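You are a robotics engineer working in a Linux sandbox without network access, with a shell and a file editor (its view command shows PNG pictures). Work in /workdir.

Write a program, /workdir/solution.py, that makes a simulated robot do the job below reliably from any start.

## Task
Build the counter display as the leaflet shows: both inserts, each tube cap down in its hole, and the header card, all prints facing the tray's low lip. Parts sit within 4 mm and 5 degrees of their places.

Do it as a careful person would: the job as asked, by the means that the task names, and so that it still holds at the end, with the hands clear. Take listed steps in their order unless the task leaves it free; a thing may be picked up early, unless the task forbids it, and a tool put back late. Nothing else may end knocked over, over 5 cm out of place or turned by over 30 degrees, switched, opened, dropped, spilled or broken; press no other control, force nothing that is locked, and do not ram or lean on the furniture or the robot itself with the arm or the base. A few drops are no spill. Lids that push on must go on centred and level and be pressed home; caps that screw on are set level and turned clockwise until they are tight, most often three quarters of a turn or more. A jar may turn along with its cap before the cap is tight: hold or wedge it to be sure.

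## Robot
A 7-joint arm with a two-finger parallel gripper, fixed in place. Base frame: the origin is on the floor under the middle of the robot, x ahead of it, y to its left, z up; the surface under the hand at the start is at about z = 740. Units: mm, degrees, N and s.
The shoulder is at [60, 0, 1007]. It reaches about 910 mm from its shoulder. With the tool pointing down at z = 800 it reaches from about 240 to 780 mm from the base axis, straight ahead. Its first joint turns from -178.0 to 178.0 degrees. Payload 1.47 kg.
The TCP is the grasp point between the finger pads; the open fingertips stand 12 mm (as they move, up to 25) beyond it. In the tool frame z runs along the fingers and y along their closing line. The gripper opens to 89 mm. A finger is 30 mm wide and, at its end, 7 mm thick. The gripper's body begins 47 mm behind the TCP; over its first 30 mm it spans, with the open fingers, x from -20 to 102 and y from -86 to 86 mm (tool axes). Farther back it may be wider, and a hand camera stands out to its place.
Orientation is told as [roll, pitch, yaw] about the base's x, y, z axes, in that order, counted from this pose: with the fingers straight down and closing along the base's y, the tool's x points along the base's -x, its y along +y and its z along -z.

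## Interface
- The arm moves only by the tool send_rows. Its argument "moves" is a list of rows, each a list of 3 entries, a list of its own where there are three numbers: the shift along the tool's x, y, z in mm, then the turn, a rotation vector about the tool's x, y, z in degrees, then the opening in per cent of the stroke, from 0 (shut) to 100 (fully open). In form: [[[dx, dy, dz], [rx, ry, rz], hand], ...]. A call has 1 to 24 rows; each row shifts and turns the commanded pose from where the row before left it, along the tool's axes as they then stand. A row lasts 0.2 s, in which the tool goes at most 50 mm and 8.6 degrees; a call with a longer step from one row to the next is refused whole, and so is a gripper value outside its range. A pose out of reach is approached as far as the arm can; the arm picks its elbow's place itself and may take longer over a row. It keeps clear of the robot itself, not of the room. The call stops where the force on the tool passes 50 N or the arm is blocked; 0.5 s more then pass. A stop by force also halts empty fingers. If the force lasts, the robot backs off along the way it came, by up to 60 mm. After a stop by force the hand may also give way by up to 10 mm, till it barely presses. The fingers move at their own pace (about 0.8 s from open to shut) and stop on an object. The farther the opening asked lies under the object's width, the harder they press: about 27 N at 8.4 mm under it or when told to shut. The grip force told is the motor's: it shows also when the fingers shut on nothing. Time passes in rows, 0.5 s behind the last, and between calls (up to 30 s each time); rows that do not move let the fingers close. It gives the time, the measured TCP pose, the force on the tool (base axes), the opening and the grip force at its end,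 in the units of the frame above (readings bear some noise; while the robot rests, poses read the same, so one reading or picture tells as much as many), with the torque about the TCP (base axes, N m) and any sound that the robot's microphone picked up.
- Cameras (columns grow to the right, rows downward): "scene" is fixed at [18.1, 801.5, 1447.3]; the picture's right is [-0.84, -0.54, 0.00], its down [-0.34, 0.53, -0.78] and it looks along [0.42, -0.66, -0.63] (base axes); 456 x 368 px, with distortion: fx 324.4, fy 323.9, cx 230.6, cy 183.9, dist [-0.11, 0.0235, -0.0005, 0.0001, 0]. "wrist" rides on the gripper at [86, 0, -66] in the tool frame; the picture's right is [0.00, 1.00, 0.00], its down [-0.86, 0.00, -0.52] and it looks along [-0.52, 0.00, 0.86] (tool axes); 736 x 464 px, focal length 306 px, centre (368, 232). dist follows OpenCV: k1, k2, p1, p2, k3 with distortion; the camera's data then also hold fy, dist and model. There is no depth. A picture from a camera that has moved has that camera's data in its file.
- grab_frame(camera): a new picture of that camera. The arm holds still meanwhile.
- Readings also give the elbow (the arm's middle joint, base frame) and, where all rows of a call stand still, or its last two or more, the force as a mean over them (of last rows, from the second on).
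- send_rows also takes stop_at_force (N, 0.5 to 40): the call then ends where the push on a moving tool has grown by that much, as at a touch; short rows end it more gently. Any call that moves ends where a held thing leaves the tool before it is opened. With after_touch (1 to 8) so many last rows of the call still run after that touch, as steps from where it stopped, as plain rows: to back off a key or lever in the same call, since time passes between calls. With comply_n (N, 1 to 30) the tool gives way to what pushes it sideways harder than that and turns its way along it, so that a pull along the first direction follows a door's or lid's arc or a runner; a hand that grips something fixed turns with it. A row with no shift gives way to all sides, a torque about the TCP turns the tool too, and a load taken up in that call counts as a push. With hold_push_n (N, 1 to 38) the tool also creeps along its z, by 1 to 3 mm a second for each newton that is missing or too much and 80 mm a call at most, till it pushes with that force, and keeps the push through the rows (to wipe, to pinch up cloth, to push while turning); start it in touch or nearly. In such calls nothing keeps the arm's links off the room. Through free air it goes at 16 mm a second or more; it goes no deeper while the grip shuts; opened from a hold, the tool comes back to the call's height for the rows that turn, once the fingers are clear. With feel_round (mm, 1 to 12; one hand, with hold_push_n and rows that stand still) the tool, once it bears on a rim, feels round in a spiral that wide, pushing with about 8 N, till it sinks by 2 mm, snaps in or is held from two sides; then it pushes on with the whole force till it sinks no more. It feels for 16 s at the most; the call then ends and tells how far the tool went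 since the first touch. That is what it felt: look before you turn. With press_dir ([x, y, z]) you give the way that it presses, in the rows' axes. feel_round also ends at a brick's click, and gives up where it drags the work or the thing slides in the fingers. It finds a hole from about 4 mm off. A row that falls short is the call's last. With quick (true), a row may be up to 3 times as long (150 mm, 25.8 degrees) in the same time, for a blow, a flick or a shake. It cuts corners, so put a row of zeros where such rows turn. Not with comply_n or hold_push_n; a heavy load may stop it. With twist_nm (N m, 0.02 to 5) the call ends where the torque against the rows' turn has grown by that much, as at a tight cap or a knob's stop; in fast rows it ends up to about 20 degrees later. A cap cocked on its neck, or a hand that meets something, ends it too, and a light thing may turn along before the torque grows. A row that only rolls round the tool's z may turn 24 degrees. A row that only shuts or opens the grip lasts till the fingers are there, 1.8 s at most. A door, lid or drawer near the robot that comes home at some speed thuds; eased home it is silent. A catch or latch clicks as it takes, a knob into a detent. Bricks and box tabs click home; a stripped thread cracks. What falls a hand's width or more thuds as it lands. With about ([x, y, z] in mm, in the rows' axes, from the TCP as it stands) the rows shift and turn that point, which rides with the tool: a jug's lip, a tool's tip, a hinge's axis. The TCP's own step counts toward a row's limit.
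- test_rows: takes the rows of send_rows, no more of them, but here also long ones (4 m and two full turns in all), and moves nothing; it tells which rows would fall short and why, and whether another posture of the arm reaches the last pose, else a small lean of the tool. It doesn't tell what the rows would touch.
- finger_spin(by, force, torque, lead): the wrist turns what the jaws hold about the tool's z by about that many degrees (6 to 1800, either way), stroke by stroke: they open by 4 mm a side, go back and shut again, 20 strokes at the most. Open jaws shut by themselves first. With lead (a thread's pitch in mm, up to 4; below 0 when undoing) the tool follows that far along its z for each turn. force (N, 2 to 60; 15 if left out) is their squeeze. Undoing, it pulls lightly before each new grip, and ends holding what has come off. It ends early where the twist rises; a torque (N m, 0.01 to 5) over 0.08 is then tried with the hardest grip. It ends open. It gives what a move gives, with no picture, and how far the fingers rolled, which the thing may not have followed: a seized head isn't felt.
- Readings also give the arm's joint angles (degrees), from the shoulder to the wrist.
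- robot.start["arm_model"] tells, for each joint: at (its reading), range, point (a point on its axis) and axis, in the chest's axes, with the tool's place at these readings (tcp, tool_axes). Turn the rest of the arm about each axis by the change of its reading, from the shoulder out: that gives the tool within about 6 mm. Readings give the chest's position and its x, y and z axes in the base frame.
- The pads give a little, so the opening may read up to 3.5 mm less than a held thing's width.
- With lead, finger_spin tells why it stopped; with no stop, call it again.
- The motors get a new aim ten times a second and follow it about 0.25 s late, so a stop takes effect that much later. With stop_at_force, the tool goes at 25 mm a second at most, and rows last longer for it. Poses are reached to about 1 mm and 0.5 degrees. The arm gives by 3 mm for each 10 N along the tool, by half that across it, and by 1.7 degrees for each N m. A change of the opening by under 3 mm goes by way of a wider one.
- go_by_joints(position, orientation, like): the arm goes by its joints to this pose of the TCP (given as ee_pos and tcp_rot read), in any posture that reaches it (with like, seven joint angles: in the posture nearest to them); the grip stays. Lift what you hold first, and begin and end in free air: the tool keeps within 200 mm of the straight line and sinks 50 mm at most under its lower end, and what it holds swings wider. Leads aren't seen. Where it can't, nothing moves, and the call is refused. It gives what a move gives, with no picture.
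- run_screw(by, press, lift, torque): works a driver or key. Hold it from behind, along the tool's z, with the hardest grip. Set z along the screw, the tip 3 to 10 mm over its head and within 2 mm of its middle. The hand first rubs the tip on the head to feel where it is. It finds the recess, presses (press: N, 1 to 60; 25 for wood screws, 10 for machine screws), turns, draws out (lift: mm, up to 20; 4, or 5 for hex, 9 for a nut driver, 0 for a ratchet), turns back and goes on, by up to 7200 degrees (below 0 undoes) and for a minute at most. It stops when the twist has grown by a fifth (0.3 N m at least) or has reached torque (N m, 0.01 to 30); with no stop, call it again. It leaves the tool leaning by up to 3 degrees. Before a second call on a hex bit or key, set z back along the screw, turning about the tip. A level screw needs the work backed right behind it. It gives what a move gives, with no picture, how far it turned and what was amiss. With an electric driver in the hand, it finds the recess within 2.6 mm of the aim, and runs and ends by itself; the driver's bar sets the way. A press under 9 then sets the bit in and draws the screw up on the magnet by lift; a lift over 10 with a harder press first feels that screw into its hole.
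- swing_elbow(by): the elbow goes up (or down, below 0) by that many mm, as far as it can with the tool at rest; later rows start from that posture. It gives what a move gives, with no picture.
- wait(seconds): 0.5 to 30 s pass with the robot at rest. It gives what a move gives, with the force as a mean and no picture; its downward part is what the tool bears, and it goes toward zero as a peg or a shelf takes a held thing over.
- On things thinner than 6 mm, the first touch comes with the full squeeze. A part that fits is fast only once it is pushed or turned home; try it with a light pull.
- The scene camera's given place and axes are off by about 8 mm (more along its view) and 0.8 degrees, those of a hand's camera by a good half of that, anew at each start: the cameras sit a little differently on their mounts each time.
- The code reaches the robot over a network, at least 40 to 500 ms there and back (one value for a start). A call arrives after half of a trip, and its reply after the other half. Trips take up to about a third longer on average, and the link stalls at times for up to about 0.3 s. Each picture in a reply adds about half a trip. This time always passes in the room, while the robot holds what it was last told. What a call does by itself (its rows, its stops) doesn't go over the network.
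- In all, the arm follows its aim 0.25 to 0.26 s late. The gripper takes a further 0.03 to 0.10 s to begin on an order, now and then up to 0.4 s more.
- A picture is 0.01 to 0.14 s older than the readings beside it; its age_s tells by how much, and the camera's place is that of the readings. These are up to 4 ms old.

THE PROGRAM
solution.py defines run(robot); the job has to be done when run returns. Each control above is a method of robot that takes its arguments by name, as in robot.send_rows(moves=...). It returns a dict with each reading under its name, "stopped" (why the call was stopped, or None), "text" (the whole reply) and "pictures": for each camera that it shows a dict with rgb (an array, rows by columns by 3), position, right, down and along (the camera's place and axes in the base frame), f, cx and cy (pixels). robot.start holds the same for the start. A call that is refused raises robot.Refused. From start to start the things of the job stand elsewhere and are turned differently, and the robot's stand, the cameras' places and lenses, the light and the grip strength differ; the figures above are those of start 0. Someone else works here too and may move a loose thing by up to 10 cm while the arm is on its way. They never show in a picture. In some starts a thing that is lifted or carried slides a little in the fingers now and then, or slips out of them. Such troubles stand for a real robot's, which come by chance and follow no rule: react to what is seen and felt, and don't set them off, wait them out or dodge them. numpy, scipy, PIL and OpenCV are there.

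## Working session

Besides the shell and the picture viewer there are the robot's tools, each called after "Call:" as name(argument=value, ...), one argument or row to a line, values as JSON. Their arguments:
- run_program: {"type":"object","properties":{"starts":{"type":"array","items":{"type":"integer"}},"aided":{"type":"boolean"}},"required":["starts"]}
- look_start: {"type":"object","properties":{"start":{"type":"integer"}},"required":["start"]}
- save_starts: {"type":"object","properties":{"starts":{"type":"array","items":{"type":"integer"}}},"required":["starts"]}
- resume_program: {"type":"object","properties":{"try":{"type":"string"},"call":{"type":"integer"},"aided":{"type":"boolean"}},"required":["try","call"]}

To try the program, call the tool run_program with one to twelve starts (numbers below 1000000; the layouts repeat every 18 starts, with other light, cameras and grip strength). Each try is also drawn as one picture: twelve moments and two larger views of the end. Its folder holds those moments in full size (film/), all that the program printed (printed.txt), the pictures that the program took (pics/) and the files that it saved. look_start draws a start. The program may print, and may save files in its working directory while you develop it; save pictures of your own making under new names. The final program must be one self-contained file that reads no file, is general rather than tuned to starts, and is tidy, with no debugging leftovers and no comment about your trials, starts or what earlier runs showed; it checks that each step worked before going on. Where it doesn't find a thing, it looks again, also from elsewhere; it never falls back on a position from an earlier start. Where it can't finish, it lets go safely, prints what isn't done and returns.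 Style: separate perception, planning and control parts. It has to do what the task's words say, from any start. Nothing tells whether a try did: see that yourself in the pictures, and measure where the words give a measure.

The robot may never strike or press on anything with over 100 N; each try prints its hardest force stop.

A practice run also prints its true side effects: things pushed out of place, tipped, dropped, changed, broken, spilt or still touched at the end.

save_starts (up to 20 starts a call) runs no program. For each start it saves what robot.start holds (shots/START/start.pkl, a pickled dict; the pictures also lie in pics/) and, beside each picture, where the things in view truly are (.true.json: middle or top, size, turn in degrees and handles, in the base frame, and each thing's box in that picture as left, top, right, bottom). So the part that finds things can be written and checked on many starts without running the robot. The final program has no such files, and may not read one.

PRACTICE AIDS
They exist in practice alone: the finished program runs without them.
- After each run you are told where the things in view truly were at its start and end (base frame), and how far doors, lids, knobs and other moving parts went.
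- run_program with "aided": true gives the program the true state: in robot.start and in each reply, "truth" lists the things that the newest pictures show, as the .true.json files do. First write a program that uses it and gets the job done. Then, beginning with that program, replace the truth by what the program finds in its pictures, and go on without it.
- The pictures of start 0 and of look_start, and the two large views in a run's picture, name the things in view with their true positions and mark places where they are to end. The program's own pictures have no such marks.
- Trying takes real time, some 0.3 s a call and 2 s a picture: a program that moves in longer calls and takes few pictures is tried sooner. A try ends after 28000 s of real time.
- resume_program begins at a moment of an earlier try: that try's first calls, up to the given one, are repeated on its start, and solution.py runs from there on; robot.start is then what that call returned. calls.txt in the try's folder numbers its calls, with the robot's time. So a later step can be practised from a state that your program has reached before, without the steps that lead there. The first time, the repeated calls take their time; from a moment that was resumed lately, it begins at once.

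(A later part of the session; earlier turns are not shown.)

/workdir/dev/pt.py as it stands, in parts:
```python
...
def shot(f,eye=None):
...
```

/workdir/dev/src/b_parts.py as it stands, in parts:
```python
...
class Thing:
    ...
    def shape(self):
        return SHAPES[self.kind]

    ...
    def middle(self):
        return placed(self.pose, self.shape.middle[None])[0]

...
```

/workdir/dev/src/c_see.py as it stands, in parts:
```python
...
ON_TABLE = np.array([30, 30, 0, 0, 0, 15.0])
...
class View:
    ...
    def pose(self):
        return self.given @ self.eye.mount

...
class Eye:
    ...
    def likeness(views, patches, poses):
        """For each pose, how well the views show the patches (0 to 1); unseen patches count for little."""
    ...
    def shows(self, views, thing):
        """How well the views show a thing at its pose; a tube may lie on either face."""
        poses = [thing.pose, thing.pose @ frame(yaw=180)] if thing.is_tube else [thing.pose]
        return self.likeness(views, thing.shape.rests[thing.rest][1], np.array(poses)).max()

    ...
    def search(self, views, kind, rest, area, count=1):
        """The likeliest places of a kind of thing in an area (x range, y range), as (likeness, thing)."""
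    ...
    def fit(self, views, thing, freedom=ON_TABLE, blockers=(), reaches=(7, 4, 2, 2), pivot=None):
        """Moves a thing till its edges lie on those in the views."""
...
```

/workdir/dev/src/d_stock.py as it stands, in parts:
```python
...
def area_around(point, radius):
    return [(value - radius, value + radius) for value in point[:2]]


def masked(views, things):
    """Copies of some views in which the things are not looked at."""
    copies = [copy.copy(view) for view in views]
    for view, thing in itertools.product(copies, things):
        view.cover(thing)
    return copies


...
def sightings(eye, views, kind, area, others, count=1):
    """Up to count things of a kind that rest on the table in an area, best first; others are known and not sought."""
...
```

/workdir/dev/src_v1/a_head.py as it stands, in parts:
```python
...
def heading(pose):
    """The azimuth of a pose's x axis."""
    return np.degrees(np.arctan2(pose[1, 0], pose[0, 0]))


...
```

```bash
cd /workdir && cat dev/src/f_control.py dev/src/g_scout.py
```

```text
# ======================================================================================
# Control
# ======================================================================================

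TOOL_AT_ZERO = np.diag([-1.0, 1, -1, 1])
ROW_SHIFT, ROW_TURN, ROWS_PER_CALL = 42.0, 7.5, 24
TOUCH = 4.0


class Trouble(Exception):
    """A step did not go as planned."""


class Bump(Trouble):
    """The arm was stopped on a way that was taken to be free."""


class Unfinished(Exception):
    """The job can't go on."""


class Arm:
    """Moves the tool and the fingers, and checks that they get there."""

    def __init__(self, robot):
        self.robot, self.reading = robot, robot.start
        self.aim, self.opening = self.pose, min(self.width, STROKE)

    @property
    def pose(self):
        roll, pitch, yaw = self.reading["tcp_rot"]
        return frame(self.reading["ee_pos"], yaw, pitch, roll) @ TOOL_AT_ZERO

    @property
    def joints(self):
        return np.array(self.reading["joint angles"], float)

    @property
    def width(self):
        return self.reading["width"]

    def rest(self):
        """Lets the arm come to rest, and gives the mean upward force on the tool."""
        self.reading = self.robot.wait(seconds=0.5)
        return self.reading["wrist_force"][2]

    def picture(self):
        self.rest()
        return self.robot.grab_frame(camera="wrist")["pictures"]["wrist"]

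    def grip(self, opening):
        opening = float(np.clip(opening, 0, STROKE))
        if abs(opening - self.opening) > 0.5:
            self.opening = opening
            self._send([self.aim])

    def glide(self, goal):
        """Goes straight to a pose through free air."""
        if not self._send(self._line(goal, ROW_SHIFT / 2)):
            raise Bump("the arm was stopped")

    def probe(self, goal, step=5.0, force=TOUCH):
        """Goes straight and slowly to a pose, or till the tool touches something. Gives the distance left."""
        self._send(self._line(goal, step), stop_at_force=force)
        return apart(self.pose, goal)[0] if self.reading["stopped"] or apart(self.pose, goal)[0] > 5 else 0.0

    def follow(self, kinematics, route):
        """Leads the tool along the way that it takes when the joints go evenly from posture to posture."""
        poses = []
        for start, end in zip(route, route[1:]):
            marks = kinematics.forward(np.linspace(start, end, 13))[0]
            pace = max(max(shift / ROW_SHIFT, turn / ROW_TURN) for shift, turn in map(apart, marks, marks[1:]))
            count = int(12 * pace) + 1
            shares = np.r_[0.3, np.arange(1, count), count - 0.3, count] / count
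            poses += list(kinematics.forward(start + shares[:, None] * (end - start))[0])
        if not self._send([*self._line(poses[0], ROW_SHIFT), *poses[1:]]):
            raise Bump("the arm was stopped")
        self.settle(poses[-1], route[-1])

    def settle(self, goal, like=None):
        """Goes by the joints, which is more exact than by rows, to a pose that is near or in wide free air."""
        angles = Rotation.from_matrix((goal @ TOOL_AT_ZERO)[:3, :3]).as_euler("xyz", degrees=True)
        try:
            self.reading = self.robot.go_by_joints(position=goal[:3, 3].tolist(), orientation=angles.tolist(),
                                                   like=(self.joints if like is None else like).tolist())
        except self.robot.Refused:
            self.glide(goal)
            return
        self.aim = self.pose if self.reading["stopped"] else goal
        if self.reading["stopped"]:
            raise Bump("the arm was stopped")

    def pinpoint(self, goal, mark, within):
        """Settles at a pose till a mark that rides with the tool is within some distances, along its x and y, of its place.

        Gives the mean upward force there.
        """
        riding, correction = inverse(goal) @ mark, np.zeros(3)
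        for _ in range(6):
            self.settle(shifted(goal, correction))
            force = self.rest()
            error = (mark - self.pose @ riding)[:3, 3]
            if (np.abs(error @ mark[:3, :2]) < within).all():
                break
            correction += 0.6 * error
        return force

    def _line(self, goal, step):
        twist = twist_between(self.aim, goal)
        count = int(max(np.linalg.norm(twist[:3]) / step, np.linalg.norm(twist[3:]) / ROW_TURN)) + 1
        return [self.aim @ twisted(twist * share / count) for share in range(1, count + 1)]

    def _send(self, poses, **options):
        """Sends the rows that lead through some poses. Tells whether the tool got to the last."""
        for first in range(0, len(poses), ROWS_PER_CALL):
            part = [self.aim, *poses[first:first + ROWS_PER_CALL]]
            rows = [[step[:3].tolist(), step[3:].tolist(), 100 * self.opening / STROKE]
                    for step in map(twist_between, part, part[1:])]
            self.reading = self.robot.send_rows(moves=rows, **options)
            distance, angle = apart(self.pose, part[-1])
            if self.reading["stopped"] or distance > 8 or angle > 3:
                self.aim = self.pose
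                return False
            self.aim = part[-1]
        return True


SURVEY_HEIGHT = 360.0


class Scout:
    """Leads the arm about, looks, and keeps track of where the things are."""

    def __init__(self, robot):
        self.arm = Arm(robot)
        self.eye = Eye(robot.start["pictures"]["wrist"], self.arm.pose)
        self.kinematics = Kinematics(np.add(robot.start["chest position"], robot.start["arm_model"]["point"][0]))
        self.things, self.overview = [], []
        self.planner = Planner(self.kinematics, self.eye, self.things)
        self.move = None
        self.missed, self.lost = set(), set()

    def the(self, kind):
        return next(thing for thing in self.things if thing.kind == kind)

    def others(self, thing):
        return [other for other in self.things if other is not thing]

    def display(self):
        """The tray and the parts that are in it."""
        return [self.the("tray"), *[thing for thing in self.things if thing.rest == "built"]]

    # ---------------------------------------------------------------- getting about

    def space(self):
        if self.move is None:
            return self.planner.space(self.arm.opening)
        return self.planner.space(self.arm.width, self.move.thing, self.move.grasp.hold)

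    def travel(self, joints):
        route = self.space().route(self.arm.joints, joints)
        if route is None:
            raise Trouble("there is no free way for the arm")
        self.arm.follow(self.kinematics, route)

    def rise(self):
        height = self.eye.table + SURVEY_HEIGHT - self.arm.pose[2, 3]
        if height > 0:
            self.arm.glide(raised(self.arm.aim, height))

    # ---------------------------------------------------------------- looking

    def look(self):
        """Takes a picture, and notes the things that it shows to be gone from their places."""
        view = View(self.arm.picture(), self.arm.pose, self.eye)
        if self.move is not None:
            self.move.thing.pose = self.arm.pose @ self.move.grasp.hold
        if self.planner.ground is not None:
            self.missed |= {thing for thing in self.things if thing.kind in PARTS and thing not in self.lost
                            and self.eye.misses(view, thing, self.others(thing))}
        return view

    def look_at(self, point, distances, yaws, tilts):
        """A view of a point from the first free one of some sides, counted from straight outward; or None."""
        joints = self.planner.vantage(self.space(), point, distances, self.kinematics.azimuth(point) + np.array(yaws), tilts)
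        if joints is None:
            return None
        self.travel(joints)
        return self.look()

    def look_around(self, point):
        """Wide views of a point from one side after another."""
        for yaws in ((0, 30, -30), (80, 55), (-80, -55)):
            view = self.look_at(point, (380, 430, 330, 500), yaws, (-23, -10, -40, -55))
            if view is not None:
                yield view

    def survey(self, turn):
        """Views of the whole table from high above it."""
        views = []
        for pose in self.planner.survey_poses(turn):
            if self.planner.ground is None:
                self.arm.settle(pose, self.kinematics.posture(pose))
            elif (joints := self.planner.first_free(self.space(), [raised(pose, up) for up in (0, 40, 80)])) is not None:
                self.travel(joints)
            else:
                continue
            views.append(self.look())
        return views

    # ---------------------------------------------------------------- the first measurements

    def take_stock(self):
        """Finds all parts, if need be from other angles."""
        self.rise()
        for turn in (0, 10, -10):
            self.overview = self.survey(turn)
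            self.things[:] = stock_of(self.eye, self.overview)
            lacking = PARTS - collections.Counter(thing.kind for thing in self.things)
            if not lacking:
                self.planner.mark_ground()
                return True
        raise Unfinished("could not find the " + ", the ".join(lacking))

    def touch_table(self):
        """Measures the height of the table with the fingertips."""
        arm = self.arm
        arm.grip(40)
        peg = Thing("pink tube", frame((*self.the("tray").middle[:2], self.eye.table)))
        for _, spot in self.planner.spots(peg, standing=True):
            station = self.planner.touch_station(spot.pose[:3, 3], self.kinematics.azimuth(spot.middle), arm.opening)
            if station is not None:
                self.travel(station.before)
                if arm.probe(raised(station.pose, 12)) or not arm.probe(raised(station.pose, -15), step=2.5, force=3):
                    raise self.blocked(spot)
                change = arm.pose[2, 3] - station.pose[2, 3]
                self.eye.table += change
                for thing in self.things:
                    thing.pose = raised(thing.pose, change)
                arm.glide(raised(station.pose, 50))
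                return True
        raise Unfinished("there is no free spot on the table")

    def blocked(self, spot):
        """Keeps clear, from now on, of a spot where the table was not felt."""
        self.things.append(Thing("obstacle", frame((*spot.middle[:2], self.eye.table))))
        return Bump("the table was not where it was expected")

    def calibrate(self):
        """Fits the camera's mount, the tray and the parts to the overview and to close views from all sides."""
        self.find_missed()
        tray, views = self.the("tray"), list(self.overview)
        for yaws, tilts in (((0, 30, -30), (0, -15)), ((90, 70, 50), (-10, -25, 5)), ((-90, -70, -50), (-10, -25, 5)),
                            ((-145, 145, -125, 125), (-10, 5, 20))):
            views.append(self.look_at(tray.middle, (250, 290, 330, 380), yaws, tilts))
        views = masked([view for view in views if view], [thing for thing in self.things if thing.kind in ("leaflet", "card")])
        flat = [thing for thing in self.things if thing.kind in PARTS and thing.kind != "card" and thing not in self.missed]
        self.eye.calibrate(views, flat, self.things)
        return tray not in self.missed

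    # ---------------------------------------------------------------- keeping track

    def refit(self, view, thing, freedom, shifts=((0, 0),)):
        """Corrects a resting thing's pose by the best fit from some shifted starts. Tells whether the view bears it out."""
        fit = self.eye.best_fit(view, thing, freedom, [(x, y, 0, 0, 0, 0) for x, y in shifts], self.others(thing))
        if fit.share > thing.shape.sure:
            thing.pose = fit.thing.pose
            self.missed.discard(thing)
        return fit.share > thing.shape.sure

    def expect(self, view, thing):
        """Corrects the pose of a thing on the table. An insert's holes look alike, and it may have landed on something."""
        if thing.kind in INSERT_HEIGHTS:
            shifts = [(x * HOLE_PITCH, 0) for x in (0, 1, -1)]
            seen = self.refit(view, thing, ON_TABLE, shifts) or self.refit(view, thing, ASKEW, shifts)
        else:
            seen = self.refit(view, thing, standing_freedom(thing))
        if not seen:
            self.missed.add(thing)
            raise Trouble(f"the {thing.kind} is not where it was")

    def track_display(self, view, first, shifts=((0, 0),)):
        """Corrects the display by a view: as a whole by one of its parts, then the tray and the inserts each a little.

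        Tells whether the view shows it.
        """
        parts = self.display()
        bearing = sorted((part for part in parts if part.kind in ("tray", *INSERT_HEIGHTS)), key=lambda part: part is not first)
        for lead in bearing:
            before = lead.pose
            if self.refit(view, lead, ON_TABLE, shifts):
                for part in set(parts) - {lead}:
                    part.pose = lead.pose @ inverse(before) @ part.pose
                for part in bearing:
                    if part is not lead:
                        self.refit(view, part, NESTED)
                return True
        return False

    def expect_display(self, view, first):
        if not self.track_display(view, first):
            self.missed.add(self.the("tray"))
            raise Trouble("the display is not where it was")

    def find(self, thing):
        """Looks for a thing that is not where it was: around that place from several sides, then everywhere."""
        point, display = np.r_[thing.middle[:2], self.eye.table], self.display()
        if thing in display and len(display) > 1:
            around = list(itertools.product(range(-100, 101, 20), repeat=2))
            return any(self.track_display(view, self.the("tall insert"), around) for view in self.look_around(point))
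        return (any(self.find_in([view], thing, area_around(point, 190)) for view in self.look_around(point))
                or self.find_in(self.survey(10 * (thing in self.lost)), thing, WORK_AREA))

    def find_in(self, views, thing, area):
        for found in sightings(self.eye, views, thing.kind, area, self.others(thing)):
            thing.pose, thing.rest = found.pose, found.rest
            if thing.kind == "card":
                self.the("block").pose = block_of(thing).pose
            return True
        return False

    def find_missed(self):
        """Seeks the missed things; those that don't turn up are lost till they are needed."""
        while self.missed:
            thing = min(self.missed, key=self.things.index)
            (self.lost.discard if self.find(thing) else self.lost.add)(thing)
            self.missed.discard(thing)
```

```bash
cd /workdir && cat dev/src/h_job.py dev/debug.py dev/mk.sh dev/lg.sh
```

```text
# ======================================================================================
# The job
# ======================================================================================

ATTEMPTS, SQUEEZE, SLIDE = 14, 10.0, 12.0
ENTRY_OFFSETS = ((0, 0), (0, 0), (1, 0), (-1, 0), (0, 1), (0, -1))
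SLOT_OFFSETS = [(0, across) for across in (0, 0.6, -0.6, 0, 1.2, -1.2, 1.8, -1.8)]
CARD_TIP = 3.0


class Job(Scout):
    """Leads through the steps."""

    def __init__(self, robot):
        super().__init__(robot)
        self.places = []

    def build(self):
        self.persist("find all parts", self.take_stock)
        self.persist("feel the table", self.touch_table)
        self.persist("measure the tray", self.calibrate)
        self.places = display_places(self.planner, self.the("tray"), {kind: self.the(kind) for kind in INSERT_HEIGHTS})
        self.persist("make room for the display", self.make_room)
        for place in self.places:
            self.fill(place)

    def fill(self, place):
        self.persist(f"place the {place.kind}", lambda: self.advance(place))
        place.done = True

    def undone(self):
        return [place.kind for place in self.places if not place.done] or ["everything"]

    def withdraw(self):
        """Sets down what is still held, and lifts the hand clear."""
        arm = self.arm
        try:
            self.persist("set the part down", self.put_away)
        except Unfinished:
            arm.probe(raised(arm.pose, self.eye.table - arm.pose[2, 3]))
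            arm.grip(arm.width + 20)
        arm.probe(raised(arm.pose, max(20, self.eye.table + SURVEY_HEIGHT - arm.pose[2, 3])), step=15, force=10)

    def put_away(self):
        if self.move is not None:
            self.aim([(0, self.move.origin)])
            self.set_down()
        return True

    def persist(self, purpose, step):
        """Repeats a step till it tells that its purpose is met, and backs out of any trouble on the way."""
        trouble = None
        for _ in range(ATTEMPTS):
            try:
                if trouble is not None:
                    self.back_out(trouble)
                    trouble = None
                if step():
                    return
            except Trouble as latest:
                trouble = latest
        raise Unfinished(f"could not {purpose}" + (f": {trouble}" if trouble else ""))

    def back_out(self, trouble):
        """Lifts the hand clear and notes what has left it. Frees it if things have to be sought, as after a bump."""
        arm = self.arm
        arm.rest()
        dropped = self.move is not None and not self.holds()
        if dropped:
            thing, self.move = self.move.thing, None
            self.miss(thing, arm.pose)
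        if arm.pose[2, 3] < self.eye.table + 200:
            arm.probe(raised(arm.pose, 50))
        bumped = isinstance(trouble, Bump) and not dropped and self.planner.ground is not None
        if (bumped or self.missed) and self.move is not None and self.move.thing.kind != "card":
            self.put_away()
        if bumped and self.move is None:
            self.survey(0)

    def miss(self, thing, near):
        """Notes that a thing has got away near a pose, and has to be sought on the table."""
        thing.rest = next(iter(thing.shape.rests))
        thing.pose = self.eye.resting(thing.kind, thing.rest, *near[:2, 3], heading(thing.pose)).pose
        self.missed.add(thing)

    # ---------------------------------------------------------------- choosing moves

    def make_room(self):
        """Lays a tube aside that could not be taken any more once the display has grown. Tells if there is none."""
        self.find_missed()
        if self.move is None:
            display = finished_display(self.planner, self.the("tray"))
            moves = (self.planner.clearing_move(thing, display) for thing in self.things if thing.is_tube)
            move = next(filter(None, moves), None)
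            if move is None:
                return True
            self.take(move)
        self.aim([(0, self.move.target)])
        self.set_down()
        return False

    def advance(self, place):
        """Makes the next move of a part toward its place, or to where it can get another grasp. Tells if it is there."""
        self.find_missed()
        if place.part is not None:
            return self.confirm(place)
        if self.move is None:
            self.take(self.choose(place))
        target = self.move.target
        goals = sorted(place.goals(), key=lambda goal: apart(goal[1].pose, target.pose)[1])
        self.aim(goals if target.rest == "built" else [(0, target)])
        if self.move.target.rest == "built":
            self.seat(place)
            return self.confirm(place)
        self.set_down()
        return False

    def choose(self, place):
        """The next move of the handiest part for a place."""
        parts = [thing for thing in self.things if thing.kind == place.kind and thing.rest != "built"]
        parts.sort(key=lambda thing: np.linalg.norm(thing.middle - self.arm.pose[:3, 3]) + 1000 * (thing.rest == "lying"))
        moves = (self.planner.next_move(part, place.goals()) for part in parts if part not in self.lost)
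        move = next(filter(None, moves), None)
        if move is None:
            if not self.lost & set(parts):
                raise Unfinished(f"there is no way to take the {place.kind}")
            self.missed |= self.lost & set(parts)
            raise Trouble("it is lost")
        return move

    def aim(self, targets):
        """Sends the held thing to the first of some targets that can be reached, or else back onto the table."""
        move = self.planner.redirected(self.move, itertools.chain(targets, self.planner.resting_places(self.move)))
        if move is None:
            raise Unfinished(f"there is no place for the {self.move.thing.kind}")
        self.move = move

    # ---------------------------------------------------------------- taking and setting down

    def take(self, move):
        """Picks a thing up, after a last look at it."""
        arm, thing, grasp = self.arm, move.thing, move.grasp
        arm.grip(grasp.opening)
        self.travel(move.pick.before)
        self.expect(self.look(), thing)
        pose = thing.pose @ inverse(move.origin.pose) @ grasp.pose
        if apart(pose, grasp.pose)[0] > 8:
            raise Trouble(f"the {thing.kind} has shifted")
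        arm.settle(shifted(pose, 0.7 * move.pick.way))
        if not arm.probe(raised(pose, 2)):
            arm.settle(pose)
            arm.grip(grasp.width - SQUEEZE)
        if abs(arm.width - grasp.width) > 3.5 or arm.opening > grasp.width or not self.holds():
            arm.grip(grasp.opening)
            self.missed.add(thing)
            raise Trouble(f"the fingers missed the {thing.kind}")
        self.move, move.origin, thing.rest = move, thing.at(thing.pose), "held"
        arm.glide(shifted(pose, move.pick.way))
        if thing.kind in INSERT_HEIGHTS:
            self.measure_hold(self.look())

    def holds(self):
        """Whether something is between the fingers."""
        return self.arm.width > self.arm.opening + 1.5

    def measure_hold(self, view):
        """Corrects by a view how the thing sits in the fingers. Tells whether the view shows it there."""
        thing, grasp = self.move.thing, self.move.grasp
        if not self.holds():
            raise Trouble(f"the {thing.kind} has left the fingers")
        freedom = HANGING if thing.kind == "card" else DANGLING if thing.is_tube and not grasp.sideways else BETWEEN_PADS
        pinch = self.arm.pose @ frame((0, 0, fingertip(grasp.width) - 5))
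        fit = self.eye.best_fit(view, thing, freedom, [np.zeros(6)], pivot=pinch)
        if fit.share < 0.7:
            shifts = np.linspace(-60, 60, 9) if thing.kind in INSERT_HEIGHTS else (-10, 0, 10)
            starts = [(x, 0, 0, 0, tilt, 0) for x in shifts for tilt in np.linspace(-24, 24, 7)]
            other = self.eye.best_fit(view, thing, freedom, starts, pivot=pinch)
            fit = other if other.share > fit.share + 0.1 else fit
        if fit.share > thing.shape.sure:
            thing.pose, grasp.hold = fit.thing.pose, inverse(self.arm.pose) @ fit.thing.pose
        return fit.share > thing.shape.sure

    def tool_pose(self, target):
        """The tool pose that puts the held thing at a target; it must be near the one for which the way was planned."""
        pose = target.pose @ inverse(self.move.grasp.hold)
        distance, angle = apart(target.pose, self.move.target.pose)
        sway = apart(self.move.put.pose @ self.move.grasp.hold, self.move.target.pose)[1]
        if distance > 8 or angle + sway > 4:
            raise Trouble(f"the way of the {target.kind} has changed")
        return pose

    def set_down(self):
        arm, move = self.arm, self.move
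        self.travel(move.put.before)
        self.measure_hold(self.look())
        pose = self.tool_pose(move.target)
        arm.settle(raised(pose, 35))
        if arm.probe(raised(pose, 10)) or not arm.probe(raised(pose, -8), step=2.5, force=3):
            raise self.blocked(move.target) if self.holds() else Trouble("the thing has left the fingers")
        self.let_go(move.target, move.put.way)

    def let_go(self, target, way):
        thing = self.move.thing
        self.arm.grip(self.move.grasp.release)
        thing.pose, thing.rest, self.move = target.pose, target.rest, None
        self.arm.glide(shifted(self.arm.aim, way))

    # ---------------------------------------------------------------- seating

    def seat(self, place):
        """Lowers the held part into its place, and tries again beside it where it meets the rim."""
        arm, move, is_card = self.arm, self.move, place.kind == "card"
        enter = {"tall insert": self.enter_well, "low insert": self.enter_tipped,
                 "card": self.enter_slot}.get(place.kind, self.enter_hole)
        hover = shifted(move.put.pose, move.put.way - 7 * place.pose[:3, 1] * is_card)
        self.travel(move.put.before)
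        for across in SLOT_OFFSETS if is_card else ENTRY_OFFSETS:
            if apart(arm.aim, hover)[0] > 3:
                arm.glide(raised(arm.aim, hover[2, 3] - arm.aim[2, 3]))
                arm.settle(hover)
            view = self.look()
            if not self.measure_hold(view) and not is_card:
                break
            self.expect_display(view, self.the("tall insert") if place.kind == "low insert" else place.base)
            target = min((goal for _, goal in place.goals()), key=lambda goal: apart(goal.pose, move.target.pose)[1])
            if enter(place, shifted(self.tool_pose(target), place.pose[:3, :2] @ across)):
                place.part = move.thing
                self.let_go(place.goals()[0][1], move.put.way)
                return
            if place.kind not in INSERT_HEIGHTS:
                self.feel_hang(place)
        self.aim([])
        raise Trouble("it does not go in")

    def feel_hang(self, place):
        """Learns how low the held part hangs in the fingers from where it has met the rim or the floor."""
        grasp = self.move.grasp
        part = self.arm.pose @ grasp.hold
        lowest = placed(part, self.move.thing.shape.corners)[:, 2].min()
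        error = min(place.pose[2, 3] + np.array([0, place.depth]) - lowest, key=abs)
        if abs(error) < 10:
            grasp.hold = inverse(self.arm.pose) @ raised(part, error)

    def dips(self, entry, within, mark=None):
        """Leads the tool down to a pose at which the held part, or a mark on it, is just over a rim, and then just past it.

        Tells whether nothing was in the way.
        """
        arm = self.arm
        arm.settle(raised(entry, max(6, arm.pose[2, 3] - entry[2, 3])))
        if arm.probe(entry):
            return False
        free = arm.pinpoint(entry, entry @ self.move.grasp.hold if mark is None else mark, within)
        arm.settle(raised(arm.aim, -4.5))
        return arm.rest() - free < 1.8

    def bottoms(self, pose, early=3.0):
        """Pushes down. Tells whether the tool comes to rest at about a pose, or at most so much earlier."""
        return -3 < self.arm.probe(raised(pose, -7), step=3, force=3) - 7 < early

    def enter_well(self, place, pose):
        """The tall insert goes down a little ahead of its place, clear of the wall behind it, and then back."""
        ahead = shifted(pose, -4 * place.pose[:3, 1])
        if not self.dips(raised(ahead, place.depth + 2), (0.4, 1)) or self.arm.probe(raised(ahead, 4)) > 4:
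            return False
        self.arm.settle(raised(pose, 4))
        return self.bottoms(pose)

    def enter_tipped(self, place, pose):
        """The low insert goes down as far as the fingers allow, and nudges the tall one home to get room at the lip."""
        arm, back = self.arm, place.pose[:3, 1]
        parting = self.planner.parting(self.move.thing, pose, self.move.grasp)
        if parting is None:
            return False
        ahead, home, loose = (shifted(parting.pose, distance * back) for distance in (-1.5, 3.1, 2.3))
        arm.settle(shifted(ahead, parting.way), parting.before)
        if arm.probe(ahead) > 2:
            return False
        arm.settle(home)
        arm.pinpoint(loose, loose @ self.move.grasp.hold, (0.4, 0.5))
        return True

    def enter_hole(self, place, pose):
        """A tube goes straight down."""
        return self.dips(raised(pose, place.depth + 2), (0.4, 0.4)) and self.bottoms(pose, SLIDE)

    def enter_slot(self, place, pose):
        """The card goes in with the lower corner on the camera's side first, and is set level in the slot."""
        arm, hold = self.arm, self.move.grasp.hold
        side = np.sign(hold[0, 0])
        corner = pose @ hold @ frame((side * CARD_WIDTH / 2, 0, 0))
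        along = side * corner[:3, 0]
        tipped = corner @ frame(pitch=side * CARD_TIP) @ inverse(corner) @ pose
        start = (0, 0, place.depth + 1.5) - 4 * along
        if not self.dips(shifted(tipped, start), (1, 0.2), shifted(corner, start)):
            return False
        arm.settle(shifted(arm.aim, 5 * along))
        if arm.probe(raised(arm.aim, -12), step=3):
            return False
        arm.settle(raised(pose, place.depth - 12))
        return self.bottoms(pose, SLIDE)

    def confirm(self, place):
        """Tells whether a part that was let go sits in its place. One that is gone has to be sought."""
        part = place.part
        if part.kind == "low insert":
            self.press_home(part)
        view = self.look()
        self.expect_display(view, part if part.kind in INSERT_HEIGHTS else place.base)
        if part.kind == "card":
            return self.refit(view, part, IN_SLOT) or any(self.refit(other, part, IN_SLOT) for other in self.look_around(part.middle))
        if part.is_tube and not fills_hole(view, part):
            place.part = None
            self.miss(part, place.pose)
        return place.part is not None

    def press_home(self, insert):
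        """Presses on an insert's top with the fingertips, and feels that it lies flat on the tray's floor."""
        self.arm.grip(20)
        top = insert.pose[:3, 3] + INSERT_HEIGHTS[insert.kind] * UP
        yaws = sorted(heading(insert.pose) + np.array([0, 180]), key=lambda yaw: abs(wrapped(yaw - heading(self.arm.pose))))
        station = next(filter(None, (self.planner.touch_station(top, yaw, self.arm.opening) for yaw in yaws)), None)
        if station is not None:
            self.travel(station.before)
            if not self.bottoms(station.pose):
                raise Trouble(f"the {insert.kind} does not lie flat")
            self.arm.glide(raised(station.pose, 60))


def run(robot):
    job = Job(robot)
    try:
        job.build()
    except Unfinished as reason:
        print(f"Stopped: {reason}. Not done: {', '.join(job.undone())}.")
    job.withdraw()


# ---- development logging (not part of the final program)
import pickle, time, traceback
np.set_printoptions(precision=1, suppress=True, linewidth=200)
NAMES={'display tray':'tray','tall display insert':'tall insert','low display insert':'low insert','header card':'card','body cream travel tube':'cream tube','foot balm travel tube':'pink tube','hand cream travel tube':'green tube','display leaflet':'leaflet','slotted block':'block'}
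class Spy:
    def __init__(s,r): s.r=r; s.start=r.start; s.Refused=r.Refused; s.n=0; s.t=0; s.truth=[]; s.job=None; s.k=0; s.seen={}
    def __getattr__(s,name):
        def call(**kw):
            s.n+=1
            try: r=getattr(s.r,name)(**kw)
            except s.r.Refused as e: log('   REFUSED',name,str(e)[:80]); raise
            s.t=r.get('time_s',s.t)
            if r.get('stopped'): log('   stop:',r['stopped'][:(34 if 'as was asked' in r['stopped'] else 200)],r['ee_pos'],r['wrist_force'],r['torque'],'w',r['width'])
            if 'thud' in r['text'] or 'sound' in r['text'] or 'heard' in r['text']: log('   SOUND',[l for l in r['text'].split('\n') if 'thud' in l or 'sound' in l or 'heard' in l])
            if name=='grab_frame':
                t=r.get('truth') or []; s.truth=[dict(x,kind=NAMES.get(x['name'],x['name'])) for x in (t['things'] if isinstance(t,dict) else t)]
                J=s.job; p=dict(r['pictures']['wrist']); p['png']=cv2.imencode('.png',p.pop('rgb'))[1]
                pickle.dump({'pic':p,'truth':s.truth,'tool':J.arm.pose,'width':J.arm.width,'mount':J.eye.mount,'given':J.eye.given,'table':J.eye.table,'grey':J.eye.grey,'things':[(x.kind,x.pose,x.rest) for x in J.things],'hold':J.move.grasp.hold if J.move else None,'sideways':bool(J.move and J.move.grasp.sideways),'call':s.n},open('p%03d.pkl'%s.k,'wb')); s.k+=1
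            return r
        return call
SPY=None
def log(*a): print('%4d %5.0f'%(SPY.n,SPY.t),*a,flush=True)
def off(th):
    m=th.middle; c=[t for t in SPY.truth if t['kind']==th.kind]
    if not c: return '-'
    t=min(c,key=lambda t:np.linalg.norm(t['centre']-m)); dy=wrapped(heading(th.pose)-t['yaw'])
    if 'insert' in th.kind: dy=(dy+90)%180-90
    return 'err %s tilt %s'%(np.r_[m-t['centre'],dy],t.get('tilt'))
def wrap(cls,name,before=None,after=None):
    f=getattr(cls,name,None)
    if f is None: return
    def g(self,*a,**k):
        c=before(self,*a,**k) if before else None
        r=f(self,*a,**k)
        if after: after(self,r,c,*a,**k)
        return r
    setattr(cls,name,g)
LAST={}
wrap(Eye,'best_fit',after=lambda s,r,c,*a,**k:LAST.update(share=r.share))
wrap(Eye,'calibrate',after=lambda s,r,c,*a,**k:log('calibrated',np.round(twist_between(np.eye(4),s.mount),2).tolist(),'table %.1f'%s.table))
def dump(s,p):
    k=s.places.index(p) if False else [i for i,q in enumerate(s.places) if q is p][0]
    log('=== FILL',k,p.kind,p.offset[:3,3])
    st={k_:v for k_,v in SPY.start.items() if k_ in('chest position','arm_model')}
    pickle.dump(dict(k=k,start=st,given=s.eye.given,mount=s.eye.mount,table=s.eye.table,grey=s.eye.grey,ground=s.planner.ground,things=[(x.kind,x.pose,x.rest) for x in s.things],
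        places=[(q.kind,s.things.index(q.base),q.offset,q.depth,s.things.index(q.part) if q.part else None) for q in s.places],aim=s.arm.aim,opening=s.arm.opening,reading={a:b for a,b in s.arm.reading.items() if a not in('pictures','truth')}),open('state%d.pk'%k,'wb'))
wrap(Job,'fill',before=dump)
wrap(Job,'find',before=lambda s,t,*a:log('FIND',t.kind,t.middle),after=lambda s,r,c,t,*a:log('  found',r,t.rest,t.middle,off(t)))
wrap(Job,'take',before=lambda s,m:log('take',m.thing.kind,m.thing.rest,m.thing.middle,'->',m.target.rest,m.target.middle,'cost %d/%d/%d'%(m.grasp.cost,m.pick.cost,m.put.cost)),after=lambda s,r,c,m:log('  took w',s.arm.width))
wrap(Job,'refit',before=lambda s,v,t,*a,**k:t.pose,after=lambda s,r,c,v,t,*a,**k:(a[0] is not NESTED or not r or t.kind=='tray') and log('  refit p%03d'%(SPY.k-1),t.kind,r,'%.2f'%LAST['share'],'moved',np.r_[(t.pose-c)[:2,3],wrapped(heading(t.pose)-heading(c))],off(t)))
wrap(Job,'measure_hold',before=lambda s,*a,**k:s.move.grasp.hold,after=lambda s,r,c,*a,**k:s.move and log('  hold p%03d'%(SPY.k-1),r,'%.2f'%LAST['share'],twist_between(c,s.move.grasp.hold),off(s.move.thing),'w',s.arm.width))
for _n in ('enter_well','enter_hole','enter_slot','enter_tipped'): wrap(Job,_n,after=lambda s,r,c,p,pose,*a,**k:log('  enter',r,'at',twist_between(pose,s.arm.pose)[:3]*[1,1,-1],s.arm.reading['wrist_force'],s.arm.reading['torque']))
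wrap(Job,'dips',after=lambda s,r,c,entry,within,mark=None:log('  dips',r,twist_between(m:=(entry@s.move.grasp.hold if mark is None else mark),s.arm.pose@inverse(entry)@m)[:3],'n',SPY.n-c,s.arm.reading['wrist_force'],s.arm.reading['torque']),before=lambda s,*a:SPY.n)
wrap(Job,'bottoms',after=lambda s,r,c,pose:log('  bottoms',r,'%.1f'%(s.arm.pose[2,3]-pose[2,3])))
wrap(Job,'confirm',after=lambda s,r,c,p:log('  confirm',r,p.part and off(p.part)))
wrap(Job,'look',before=lambda s:set(s.missed),after=lambda s,r,c:s.missed-c and log('  MISSED p%03d'%(SPY.k-1),[(t.kind,t.middle.round()) for t in s.missed-c]))
wrap(Arm,'_send',after=lambda s,r,c,poses,**k:(not r and not s.reading['stopped']) and log('  SHORT',len(poses),[np.round(apart(s.pose,p)[0]) for p in poses][-30:],s.joints,s.reading['text'][:300]))
_init=Trouble.__init__
def _tinit(s,*a): log('  TROUBLE',*a); _init(s,*a)
Trouble.__init__=_tinit
_jinit=Job.__init__
def _ji(s,r): _jinit(s,r); r.job=s
Job.__init__=_ji
_run=run
RESUME=None
def resumed(r):
    d=pickle.load(open(RESUME,'rb')); r.start={**d['reading'],**d['start'],'pictures':{'wrist':dict(position=[0,0,0],right=[1,0,0],down=[0,1,0],along=[0,0,1])}}
    J=Job(r); J.eye.given,J.eye.mount,J.eye.table,J.eye.grey=d['given'],d['mount'],d['table'],d['grey']; J.planner.ground=d['ground']
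    J.things[:]=[Thing(t[0],t[1],'upright' if t[0]=='tray' else t[2]) for t in d['things']]; J.arm.aim,J.arm.opening=d['aim'],d['opening']
    J.places=[Place(a,J.things[b],c,e,None if f is None else J.things[f]) for a,b,c,e,f in d['places']]
    for p in J.places[d['k']:RESUME_END]: J.fill(p)
    J.withdraw()
def run(robot):
    global SPY
    SPY=Spy(robot); t0=time.time()
    import sys, io, contextlib
    with open('log.txt','w') as f:
        with contextlib.redirect_stdout(f):
            try: (resumed if RESUME else _run)(SPY)
            except Exception: traceback.print_exc(file=f); err=traceback.format_exc().strip().split('\n')[-1]
            else: err=''
    L=open('log.txt').read(); print([l for l in L.split('\n') if l.startswith('Stopped')],'troubles',L.count('TROUBLE'),'finds',L.count('FIND'),'misfits',L.count('enter False'))
    print('calls',SPY.n,'pics',SPY.k,'sim %.0f real %.0f cpu %.0f'%(SPY.t,time.time()-t0,time.process_time()),err)
#!/bin/sh
# mk.sh | mk.sh final | mk.sh resume RUNDIR K [END]
cd /workdir; cat dev/src/*.py > solution.py; [ "$1" = final ] || cat dev/debug.py >> solution.py
if [ "$1" = resume ]; then echo "RESUME='/workdir/runs/$2/state$3.pk'; RESUME_END=${4:-11}" >> solution.py; grep "=== FILL $3 " runs/$2/log.txt; fi
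python3 -m py_compile solution.py; python3 -m pyflakes solution.py 2>/dev/null | head; rm -rf __pycache__
#!/bin/sh
# usage: lg.sh RUN [grep-pattern]
if [ -d /workdir/runs/$1 ]; then L=/workdir/runs/$1; else L=$(ls -d /workdir/runs/$1*); fi
for d in $L; do echo "## $d"; cut -c1-${W:-150} $d/log.txt | grep -v '^  File\|^    [a-z~]' | grep -E "${2:-.}"; done
```

```bash
cd /workdir && sed -i "s/wrap(Job,'bottoms',after=lambda s,r,c,pose:/wrap(Job,'bottoms',after=lambda s,r,c,pose,*a:/" dev/debug.py && cat dev/pt.py dev/t1.py dev/show2.py dev/t11.py; ls runs | tail -8; ls shots | head -50 | tr '\n' ' '
```

```text
import pickle,glob,sys,time
for f in ('a_head','b_parts','c_see','d_stock','e_plan'): exec(open(f'/workdir/dev/src/{f}.py').read())
_Eye=Eye
NOM=np.array([[0,-np.cos(np.radians(31)),-np.sin(np.radians(31)),86],[1,0,0,0],[0,-np.sin(np.radians(31)),np.cos(np.radians(31)),-66],[0,0,0,1.]])
def Eye():
    return _Eye(dict(position=NOM[:3,3],right=NOM[:3,0],down=NOM[:3,1],along=NOM[:3,2]),np.eye(4))
def toolof(d): r=d['rot']; return frame(d['ee'],r[2],r[1],r[0])@np.diag([-1.,1,-1,1])
np.set_printoptions(precision=2,suppress=True,linewidth=170)
NAMES={'display tray':'tray','tall display insert':'tall insert','low display insert':'low insert','header card':'card','body cream travel tube':'cream tube','foot balm travel tube':'pink tube','hand cream travel tube':'green tube','display leaflet':'leaflet','slotted block':'block'}
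def load(files,eye):
    views=[];T={}
    for f in files:
        d=pickle.load(open(f,'rb')); views.append(View(d['pic'],toolof(d),eye)); views[-1].d=d
        for t in d['truth'] or []: T[(t['name'],tuple(t['centre']))]=t
    return views,[dict(t,kind=NAMES.get(t['name'],t['name'])) for t in T.values()]
def err(th,T):
    m=th.middle
    if th.kind=='leaflet': m=placed(th.pose,np.array([[0,96.5,132.]]))[0]
    c=[t for t in T if t['kind']==th.kind]
    if not c: return np.r_[m[:2],0]
    t=min(c,key=lambda t:np.linalg.norm(t['centre']-m)); dy=wrapped(heading(th.pose)-t['yaw'])
    if 'insert' in th.kind: dy=(dy+90)%180-90
    return np.r_[(m-t['centre'])[:2],dy]
def draw(view,things,scale=1,reach=None):
    im=cv2.resize(np.clip(view.rgb,0,255).astype(np.uint8)[:,:,::-1],None,fx=scale,fy=scale,interpolation=cv2.INTER_CUBIC)
    m=cv2.resize((~view.open).astype(np.uint8),None,fx=scale,fy=scale,interpolation=cv2.INTER_NEAREST)>0
    im[m]=im[m]//2+np.uint8([60,0,0])
    for th in things:
        for line in [silhouette(view,th)]+[rim_line(view,th,r) for r in th.shape.rims]:
            for u in view.project(placed(th.pose,line[0])): cv2.circle(im,tuple(((u+.5)*scale).astype(int)),0 if scale<2 else 1,(0,0,255),-1)
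        if reach:
            for e in edges_of(view,th,reach,[o for o in things if o is not th]):
                for u in e.pixels: cv2.circle(im,tuple(((u+.5)*scale).astype(int)),0 if scale<2 else 1,(0,255,0),-1)
    return im
RUNS=sorted(glob.glob('/workdir/runs/009_*')+glob.glob('/workdir/runs/010_*'))
def topdown(W,title='',sc=0.55,extra=()):
    im=np.full((int(800*sc),int(1200*sc),3),235,np.uint8)
    f=lambda P:np.c_[(700-P[:,1])*sc,(950-P[:,0])*sc].astype(np.int32)
    col={'tray':(30,50,90),'card':(0,0,0),'block':(160,160,160),'leaflet':(255,200,200),'tin':(200,80,0),'tall insert':(60,140,190),'low insert':(110,190,230),'cream tube':(120,200,200),'pink tube':(160,110,240),'green tube':(80,160,60)}
    for t in sorted(W,key=lambda t:(t.kind!='leaflet',t.kind!='tray')):
        cv2.fillConvexPoly(im,cv2.convexHull(f(placed(t.pose,t.shape.corners))),col[t.kind])
        if t.is_tube: cv2.circle(im,tuple(f(placed(t.pose,np.array([[0,0,8.]])))[0]),3,(0,0,0),-1)
        if t.kind=='tray': cv2.polylines(im,[f(placed(t.pose,np.array([[-99,60,0],[99,60,0.]])))],0,(0,0,255),2)
    for r in (320,690): cv2.circle(im,tuple(f(np.array([[60,0.]]))[0]),int(r*sc),(200,200,200),1)
    for P in extra:
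        for u in f(P): cv2.circle(im,tuple(u),1,(0,0,255),-1)
    cv2.putText(im,title,(4,16),0,0.55,(0,0,0),1); return im
def shot(f,eye=None):
    d=pickle.load(open(f,'rb')); p=d['pic']; p['rgb']=cv2.imdecode(p['png'],1)
    if eye is None:
        eye=Eye(); eye.mount,eye.table,eye.grey=d['mount'],d['table'],d['grey']; eye.given=d.get('given',NOM)
    v=View(p,d['tool'],eye); v.d=d; v.things=[Thing(*t) for t in d['things']]
    for t in v.things:
        if t.rest=='held': t.pose=d['tool']@d['hold']
    v.truth=d['truth']; v.held=next((t for t in v.things if t.rest=='held'),None)
    v.get=lambda k:[t for t in v.things if t.kind==k][0]
    return v
exec(open('/workdir/dev/pt.py').read())
F=lambda e:str(np.round(e).astype(int).tolist()).replace(' ','')
for run in RUNS[int(sys.argv[1]):int(sys.argv[2])]:
    eye=Eye(); t0=time.time()
    views,T=load(sorted(glob.glob(run+'/s?.pkl')),eye)
    W=stock_of(eye,views)
    print(run[-7:],len(W),F(twist_between(np.eye(4),eye.mount)[:3]),end=' ')
    for t in W:
        if t.kind in('tin','block'): continue
        print(t.kind[:3]+F(err(t,T)),'%d/%d'%(100*eye.shows(views,t),100*eye.fit(views,t,LEANING if t.kind=='card' else ON_TABLE,[o for o in W if o is not t],(2,)).share),end=' ')
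    print('t %.1f'%(time.time()-t0))
    pickle.dump((eye.mount,[(t.kind,t.pose,t.rest) for t in W]),open(run+'/stock.pk','wb'))
exec(open('/workdir/dev/pt.py').read())
# usage: show2.py run scale cols  k:kind ...   (whole picture, real blockers)
run=sorted(glob.glob('/workdir/runs/%s*'%sys.argv[1]))[0]; sc=float(sys.argv[2]); cols=int(sys.argv[3]); ims=[]
for a in sys.argv[4:]:
    k,kind=(a.split(':')+[''])[:2]; v=shot(run+'/p%03d.pkl'%int(k)); im=draw(v,[],sc)
    if kind:
        c=[t for t in v.things if t.kind.startswith(kind)] if kind!='held' else [v.held]
        th=min(c,key=lambda t:np.linalg.norm(t.middle-v.d['tool'][:3,3])); im=draw(v,[th],sc)
        for e in edges_of(v,th,4,[o for o in v.things if o is not th] if kind!='held' else []):
            for u in e.pixels: cv2.circle(im,tuple(((u+.5)*sc).astype(int)),1,(0,255,0),-1)
    cv2.putText(im,a,(4,16),0,0.55,(0,255,255),1); ims.append(im)
while len(ims)%cols: ims.append(ims[0]*0)
cv2.imwrite('/workdir/view/a.png',np.vstack([np.hstack(ims[i:i+cols]) for i in range(0,len(ims),cols)]))
exec(open('/workdir/dev/pt.py').read())
import re
# replay refit/hold of tubes logged in runs, with the current perception
for run in sorted(sum([glob.glob('/workdir/runs/%s*'%a) for a in sys.argv[1:]],[])):
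    out={'l':[],'u':[],'h':[],'d':[]}
    for l in open(run+'/log.txt'):
        m=re.search(r'(refit|hold) p(\d+) (\w+ tube)?',l)
        if not m or (m[1]=='refit' and not m[3]): continue
        v=shot(run+'/p%s.pkl'%m[2])
        if m[1]=='refit':
            t=min([x for x in v.things if x.kind==m[3]],key=lambda t:np.linalg.norm(t.middle-v.d['tool'][:3,3]))
            F=v.eye.best_fit(v,t,ON_TABLE,[np.zeros(6)],[o for o in v.things if o is not t]); f,s=F.thing,F.share; key=t.rest[0]; sh='/%d'%(100*v.eye.shows([v],f))
        else:
            t=v.held
            if t is None or not t.is_tube: continue
            sw=v.d['sideways']; key='h' if sw else 'd'; sh=''
            F=v.eye.best_fit(v,t,BETWEEN_PADS if sw else DANGLING,[np.zeros(6)],pivot=v.d['tool']@frame((0,0,fingertip(30 if sw else 5)-5))); f,s=F.thing,F.share
        e=err(f,v.truth) if v.truth else np.zeros(3)
        out[key].append('%d%s(%.1f)'%(100*s,sh,np.hypot(*e[:2])))
    print(run[-11:]); [print('  ',k,*o) for k,o in out.items() if o]
015_start0
016_start0
017_start0
018_start0
019_start0
020_start16
021_start1
021_start16
0 1 10 11 12 13 14 15 16 17 2 3 4 5 6 7 8 9 
```

View /workdir/start0/pics/000_scene.png

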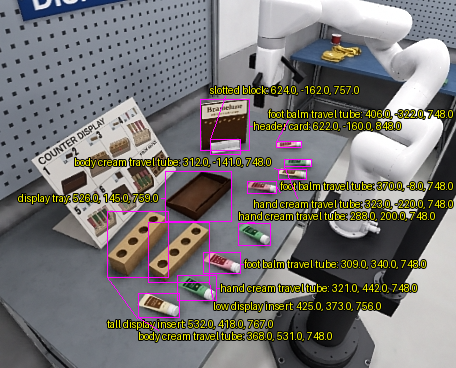

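```bash
cd /workdir && cat dev/t10.py; python3 dev/show2.py 021_start16 1 2 43:pink 45:pink 56:pink
```

```text
exec(open('/workdir/dev/pt.py').read())
for r,k,kind in (('021_start1',16,'tall insert'),('021_start1',23,'tall insert'),('021_start16',30,'tall insert'),('021_start16',11,'tall insert'),('021_start16',15,'low insert'),('021_start16',20,'tall insert'),('021_start1',29,'tall insert')):
    v=shot('/workdir/runs/%s/p%03d.pkl'%(r,k)); t=v.get(kind)
    print(r,k,[(F.count,round(F.share,2),round(np.hypot(*err(F.thing,v.truth)[:2]))) for x in (0,47,-47) for F in [v.eye.best_fit(v,t,ON_TABLE,[(x,0,0,0,0,0)],[o for o in v.things if o is not t])]])
for k in (43,45,56):
    v=shot('/workdir/runs/021_start16/p%03d.pkl'%k); t=min([x for x in v.things if x.kind=='pink tube'],key=lambda t:np.linalg.norm(t.middle[:2]-(431,282)))
    print(k,[(f.rest,f.middle) for f in sightings(v.eye,[v],t.kind,area_around(t.middle,190),[o for o in v.things if o is not t])])
```

View /workdir/view/a.png

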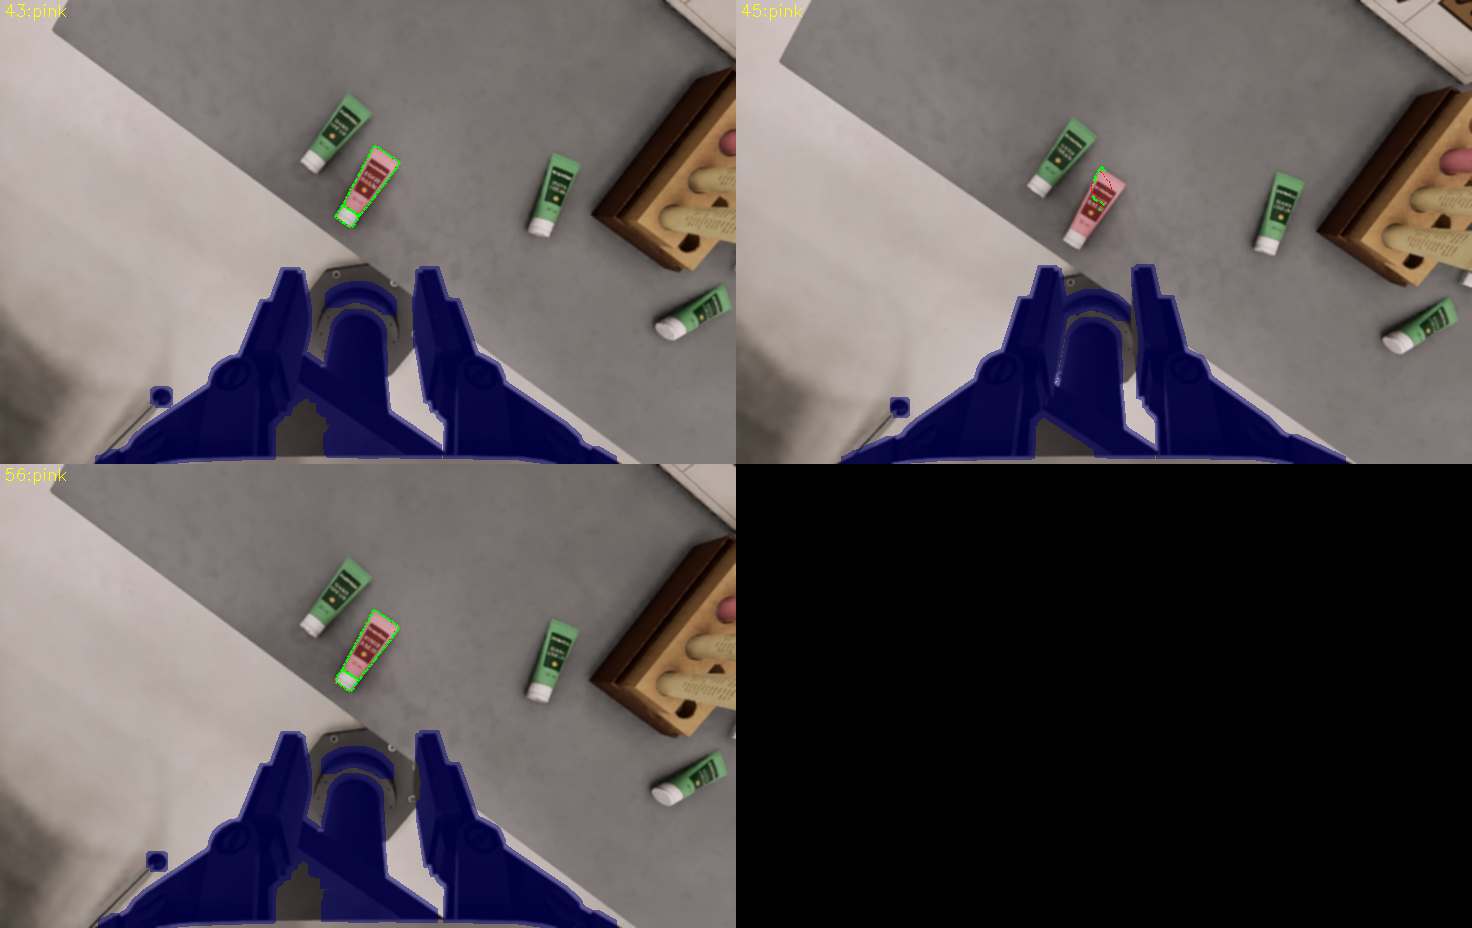

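```bash
cd /workdir && cat > dev/t10.py <<'E'
exec(open('/workdir/dev/pt.py').read())
for k in (43,56):
    v=shot('/workdir/runs/021_start16/p%03d.pkl'%k); t=min([x for x in v.things if x.kind=='pink tube'],key=lambda t:np.linalg.norm(t.middle[:2]-(431,282)))
    print(t.rest,t.middle,v.eye.grey,[round(float(v.eye.likeness([v],[p],t.pose[None])[0]),2) for p in t.shape.rests['lying'][1]], v.eye.shows([v],t))
    oth=[o for o in v.things if o is not t]
    vs=masked([v],[o for o in oth if o.kind in('leaflet','card') or o.rest=='held'])
    for rest in ('lying','upright'):
        for l,r in v.eye.search(vs,t.kind,rest,area_around(t.middle,190),4):
            f=v.eye.fit(vs,r,ON_TABLE,oth); print(rest,round(l,2),r.middle,round(heading(r.pose)),f.count,round(f.share,2),v.eye.shows(vs,f.thing))
    print(k,[(f.rest,f.middle) for f in sightings(v.eye,[v],t.kind,area_around(t.middle,190),oth)])
E
python3 dev/t10.py
```

```text
lying [431.51 282.23 748.38] [117.66 111.38 108.91] [0.06, 0.98, 0.96, 0.97, 0.98, 0.91] 0.609335475290161
lying 0.95 [435.   282.47 748.38] -87 85 0.98 0.609335475290161
upright 0.93 [418.65 282.03 790.38] -28 8 0.22 0.8600196965738138
upright 0.86 [458.06 292.03 790.38] -153 15 0.38 0.8123395858669853
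upright 0.73 [473.01 272.23 790.38] -30 10 0.25 0.747423832908304
43 [('upright', array([457.6 , 290.59, 790.38]))]
lying [431.11 282.59 748.38] [117.66 111.38 108.91] [0.06, 0.98, 0.96, 0.97, 0.98, 0.91] 0.609335475290161
lying 0.95 [435.04 282.3  748.38] -87 84 0.97 0.609335475290161
upright 0.93 [418.05 281.62 790.38] -26 11 0.32 0.8171075775054929
upright 0.86 [457.42 292.37 790.38] -153 13 0.32 0.795745579928795
upright 0.77 [469.94 271.09 790.38] -46 2 0.05 0.4793379207118245
56 [('upright', array([414.63, 279.57, 790.38]))]
```

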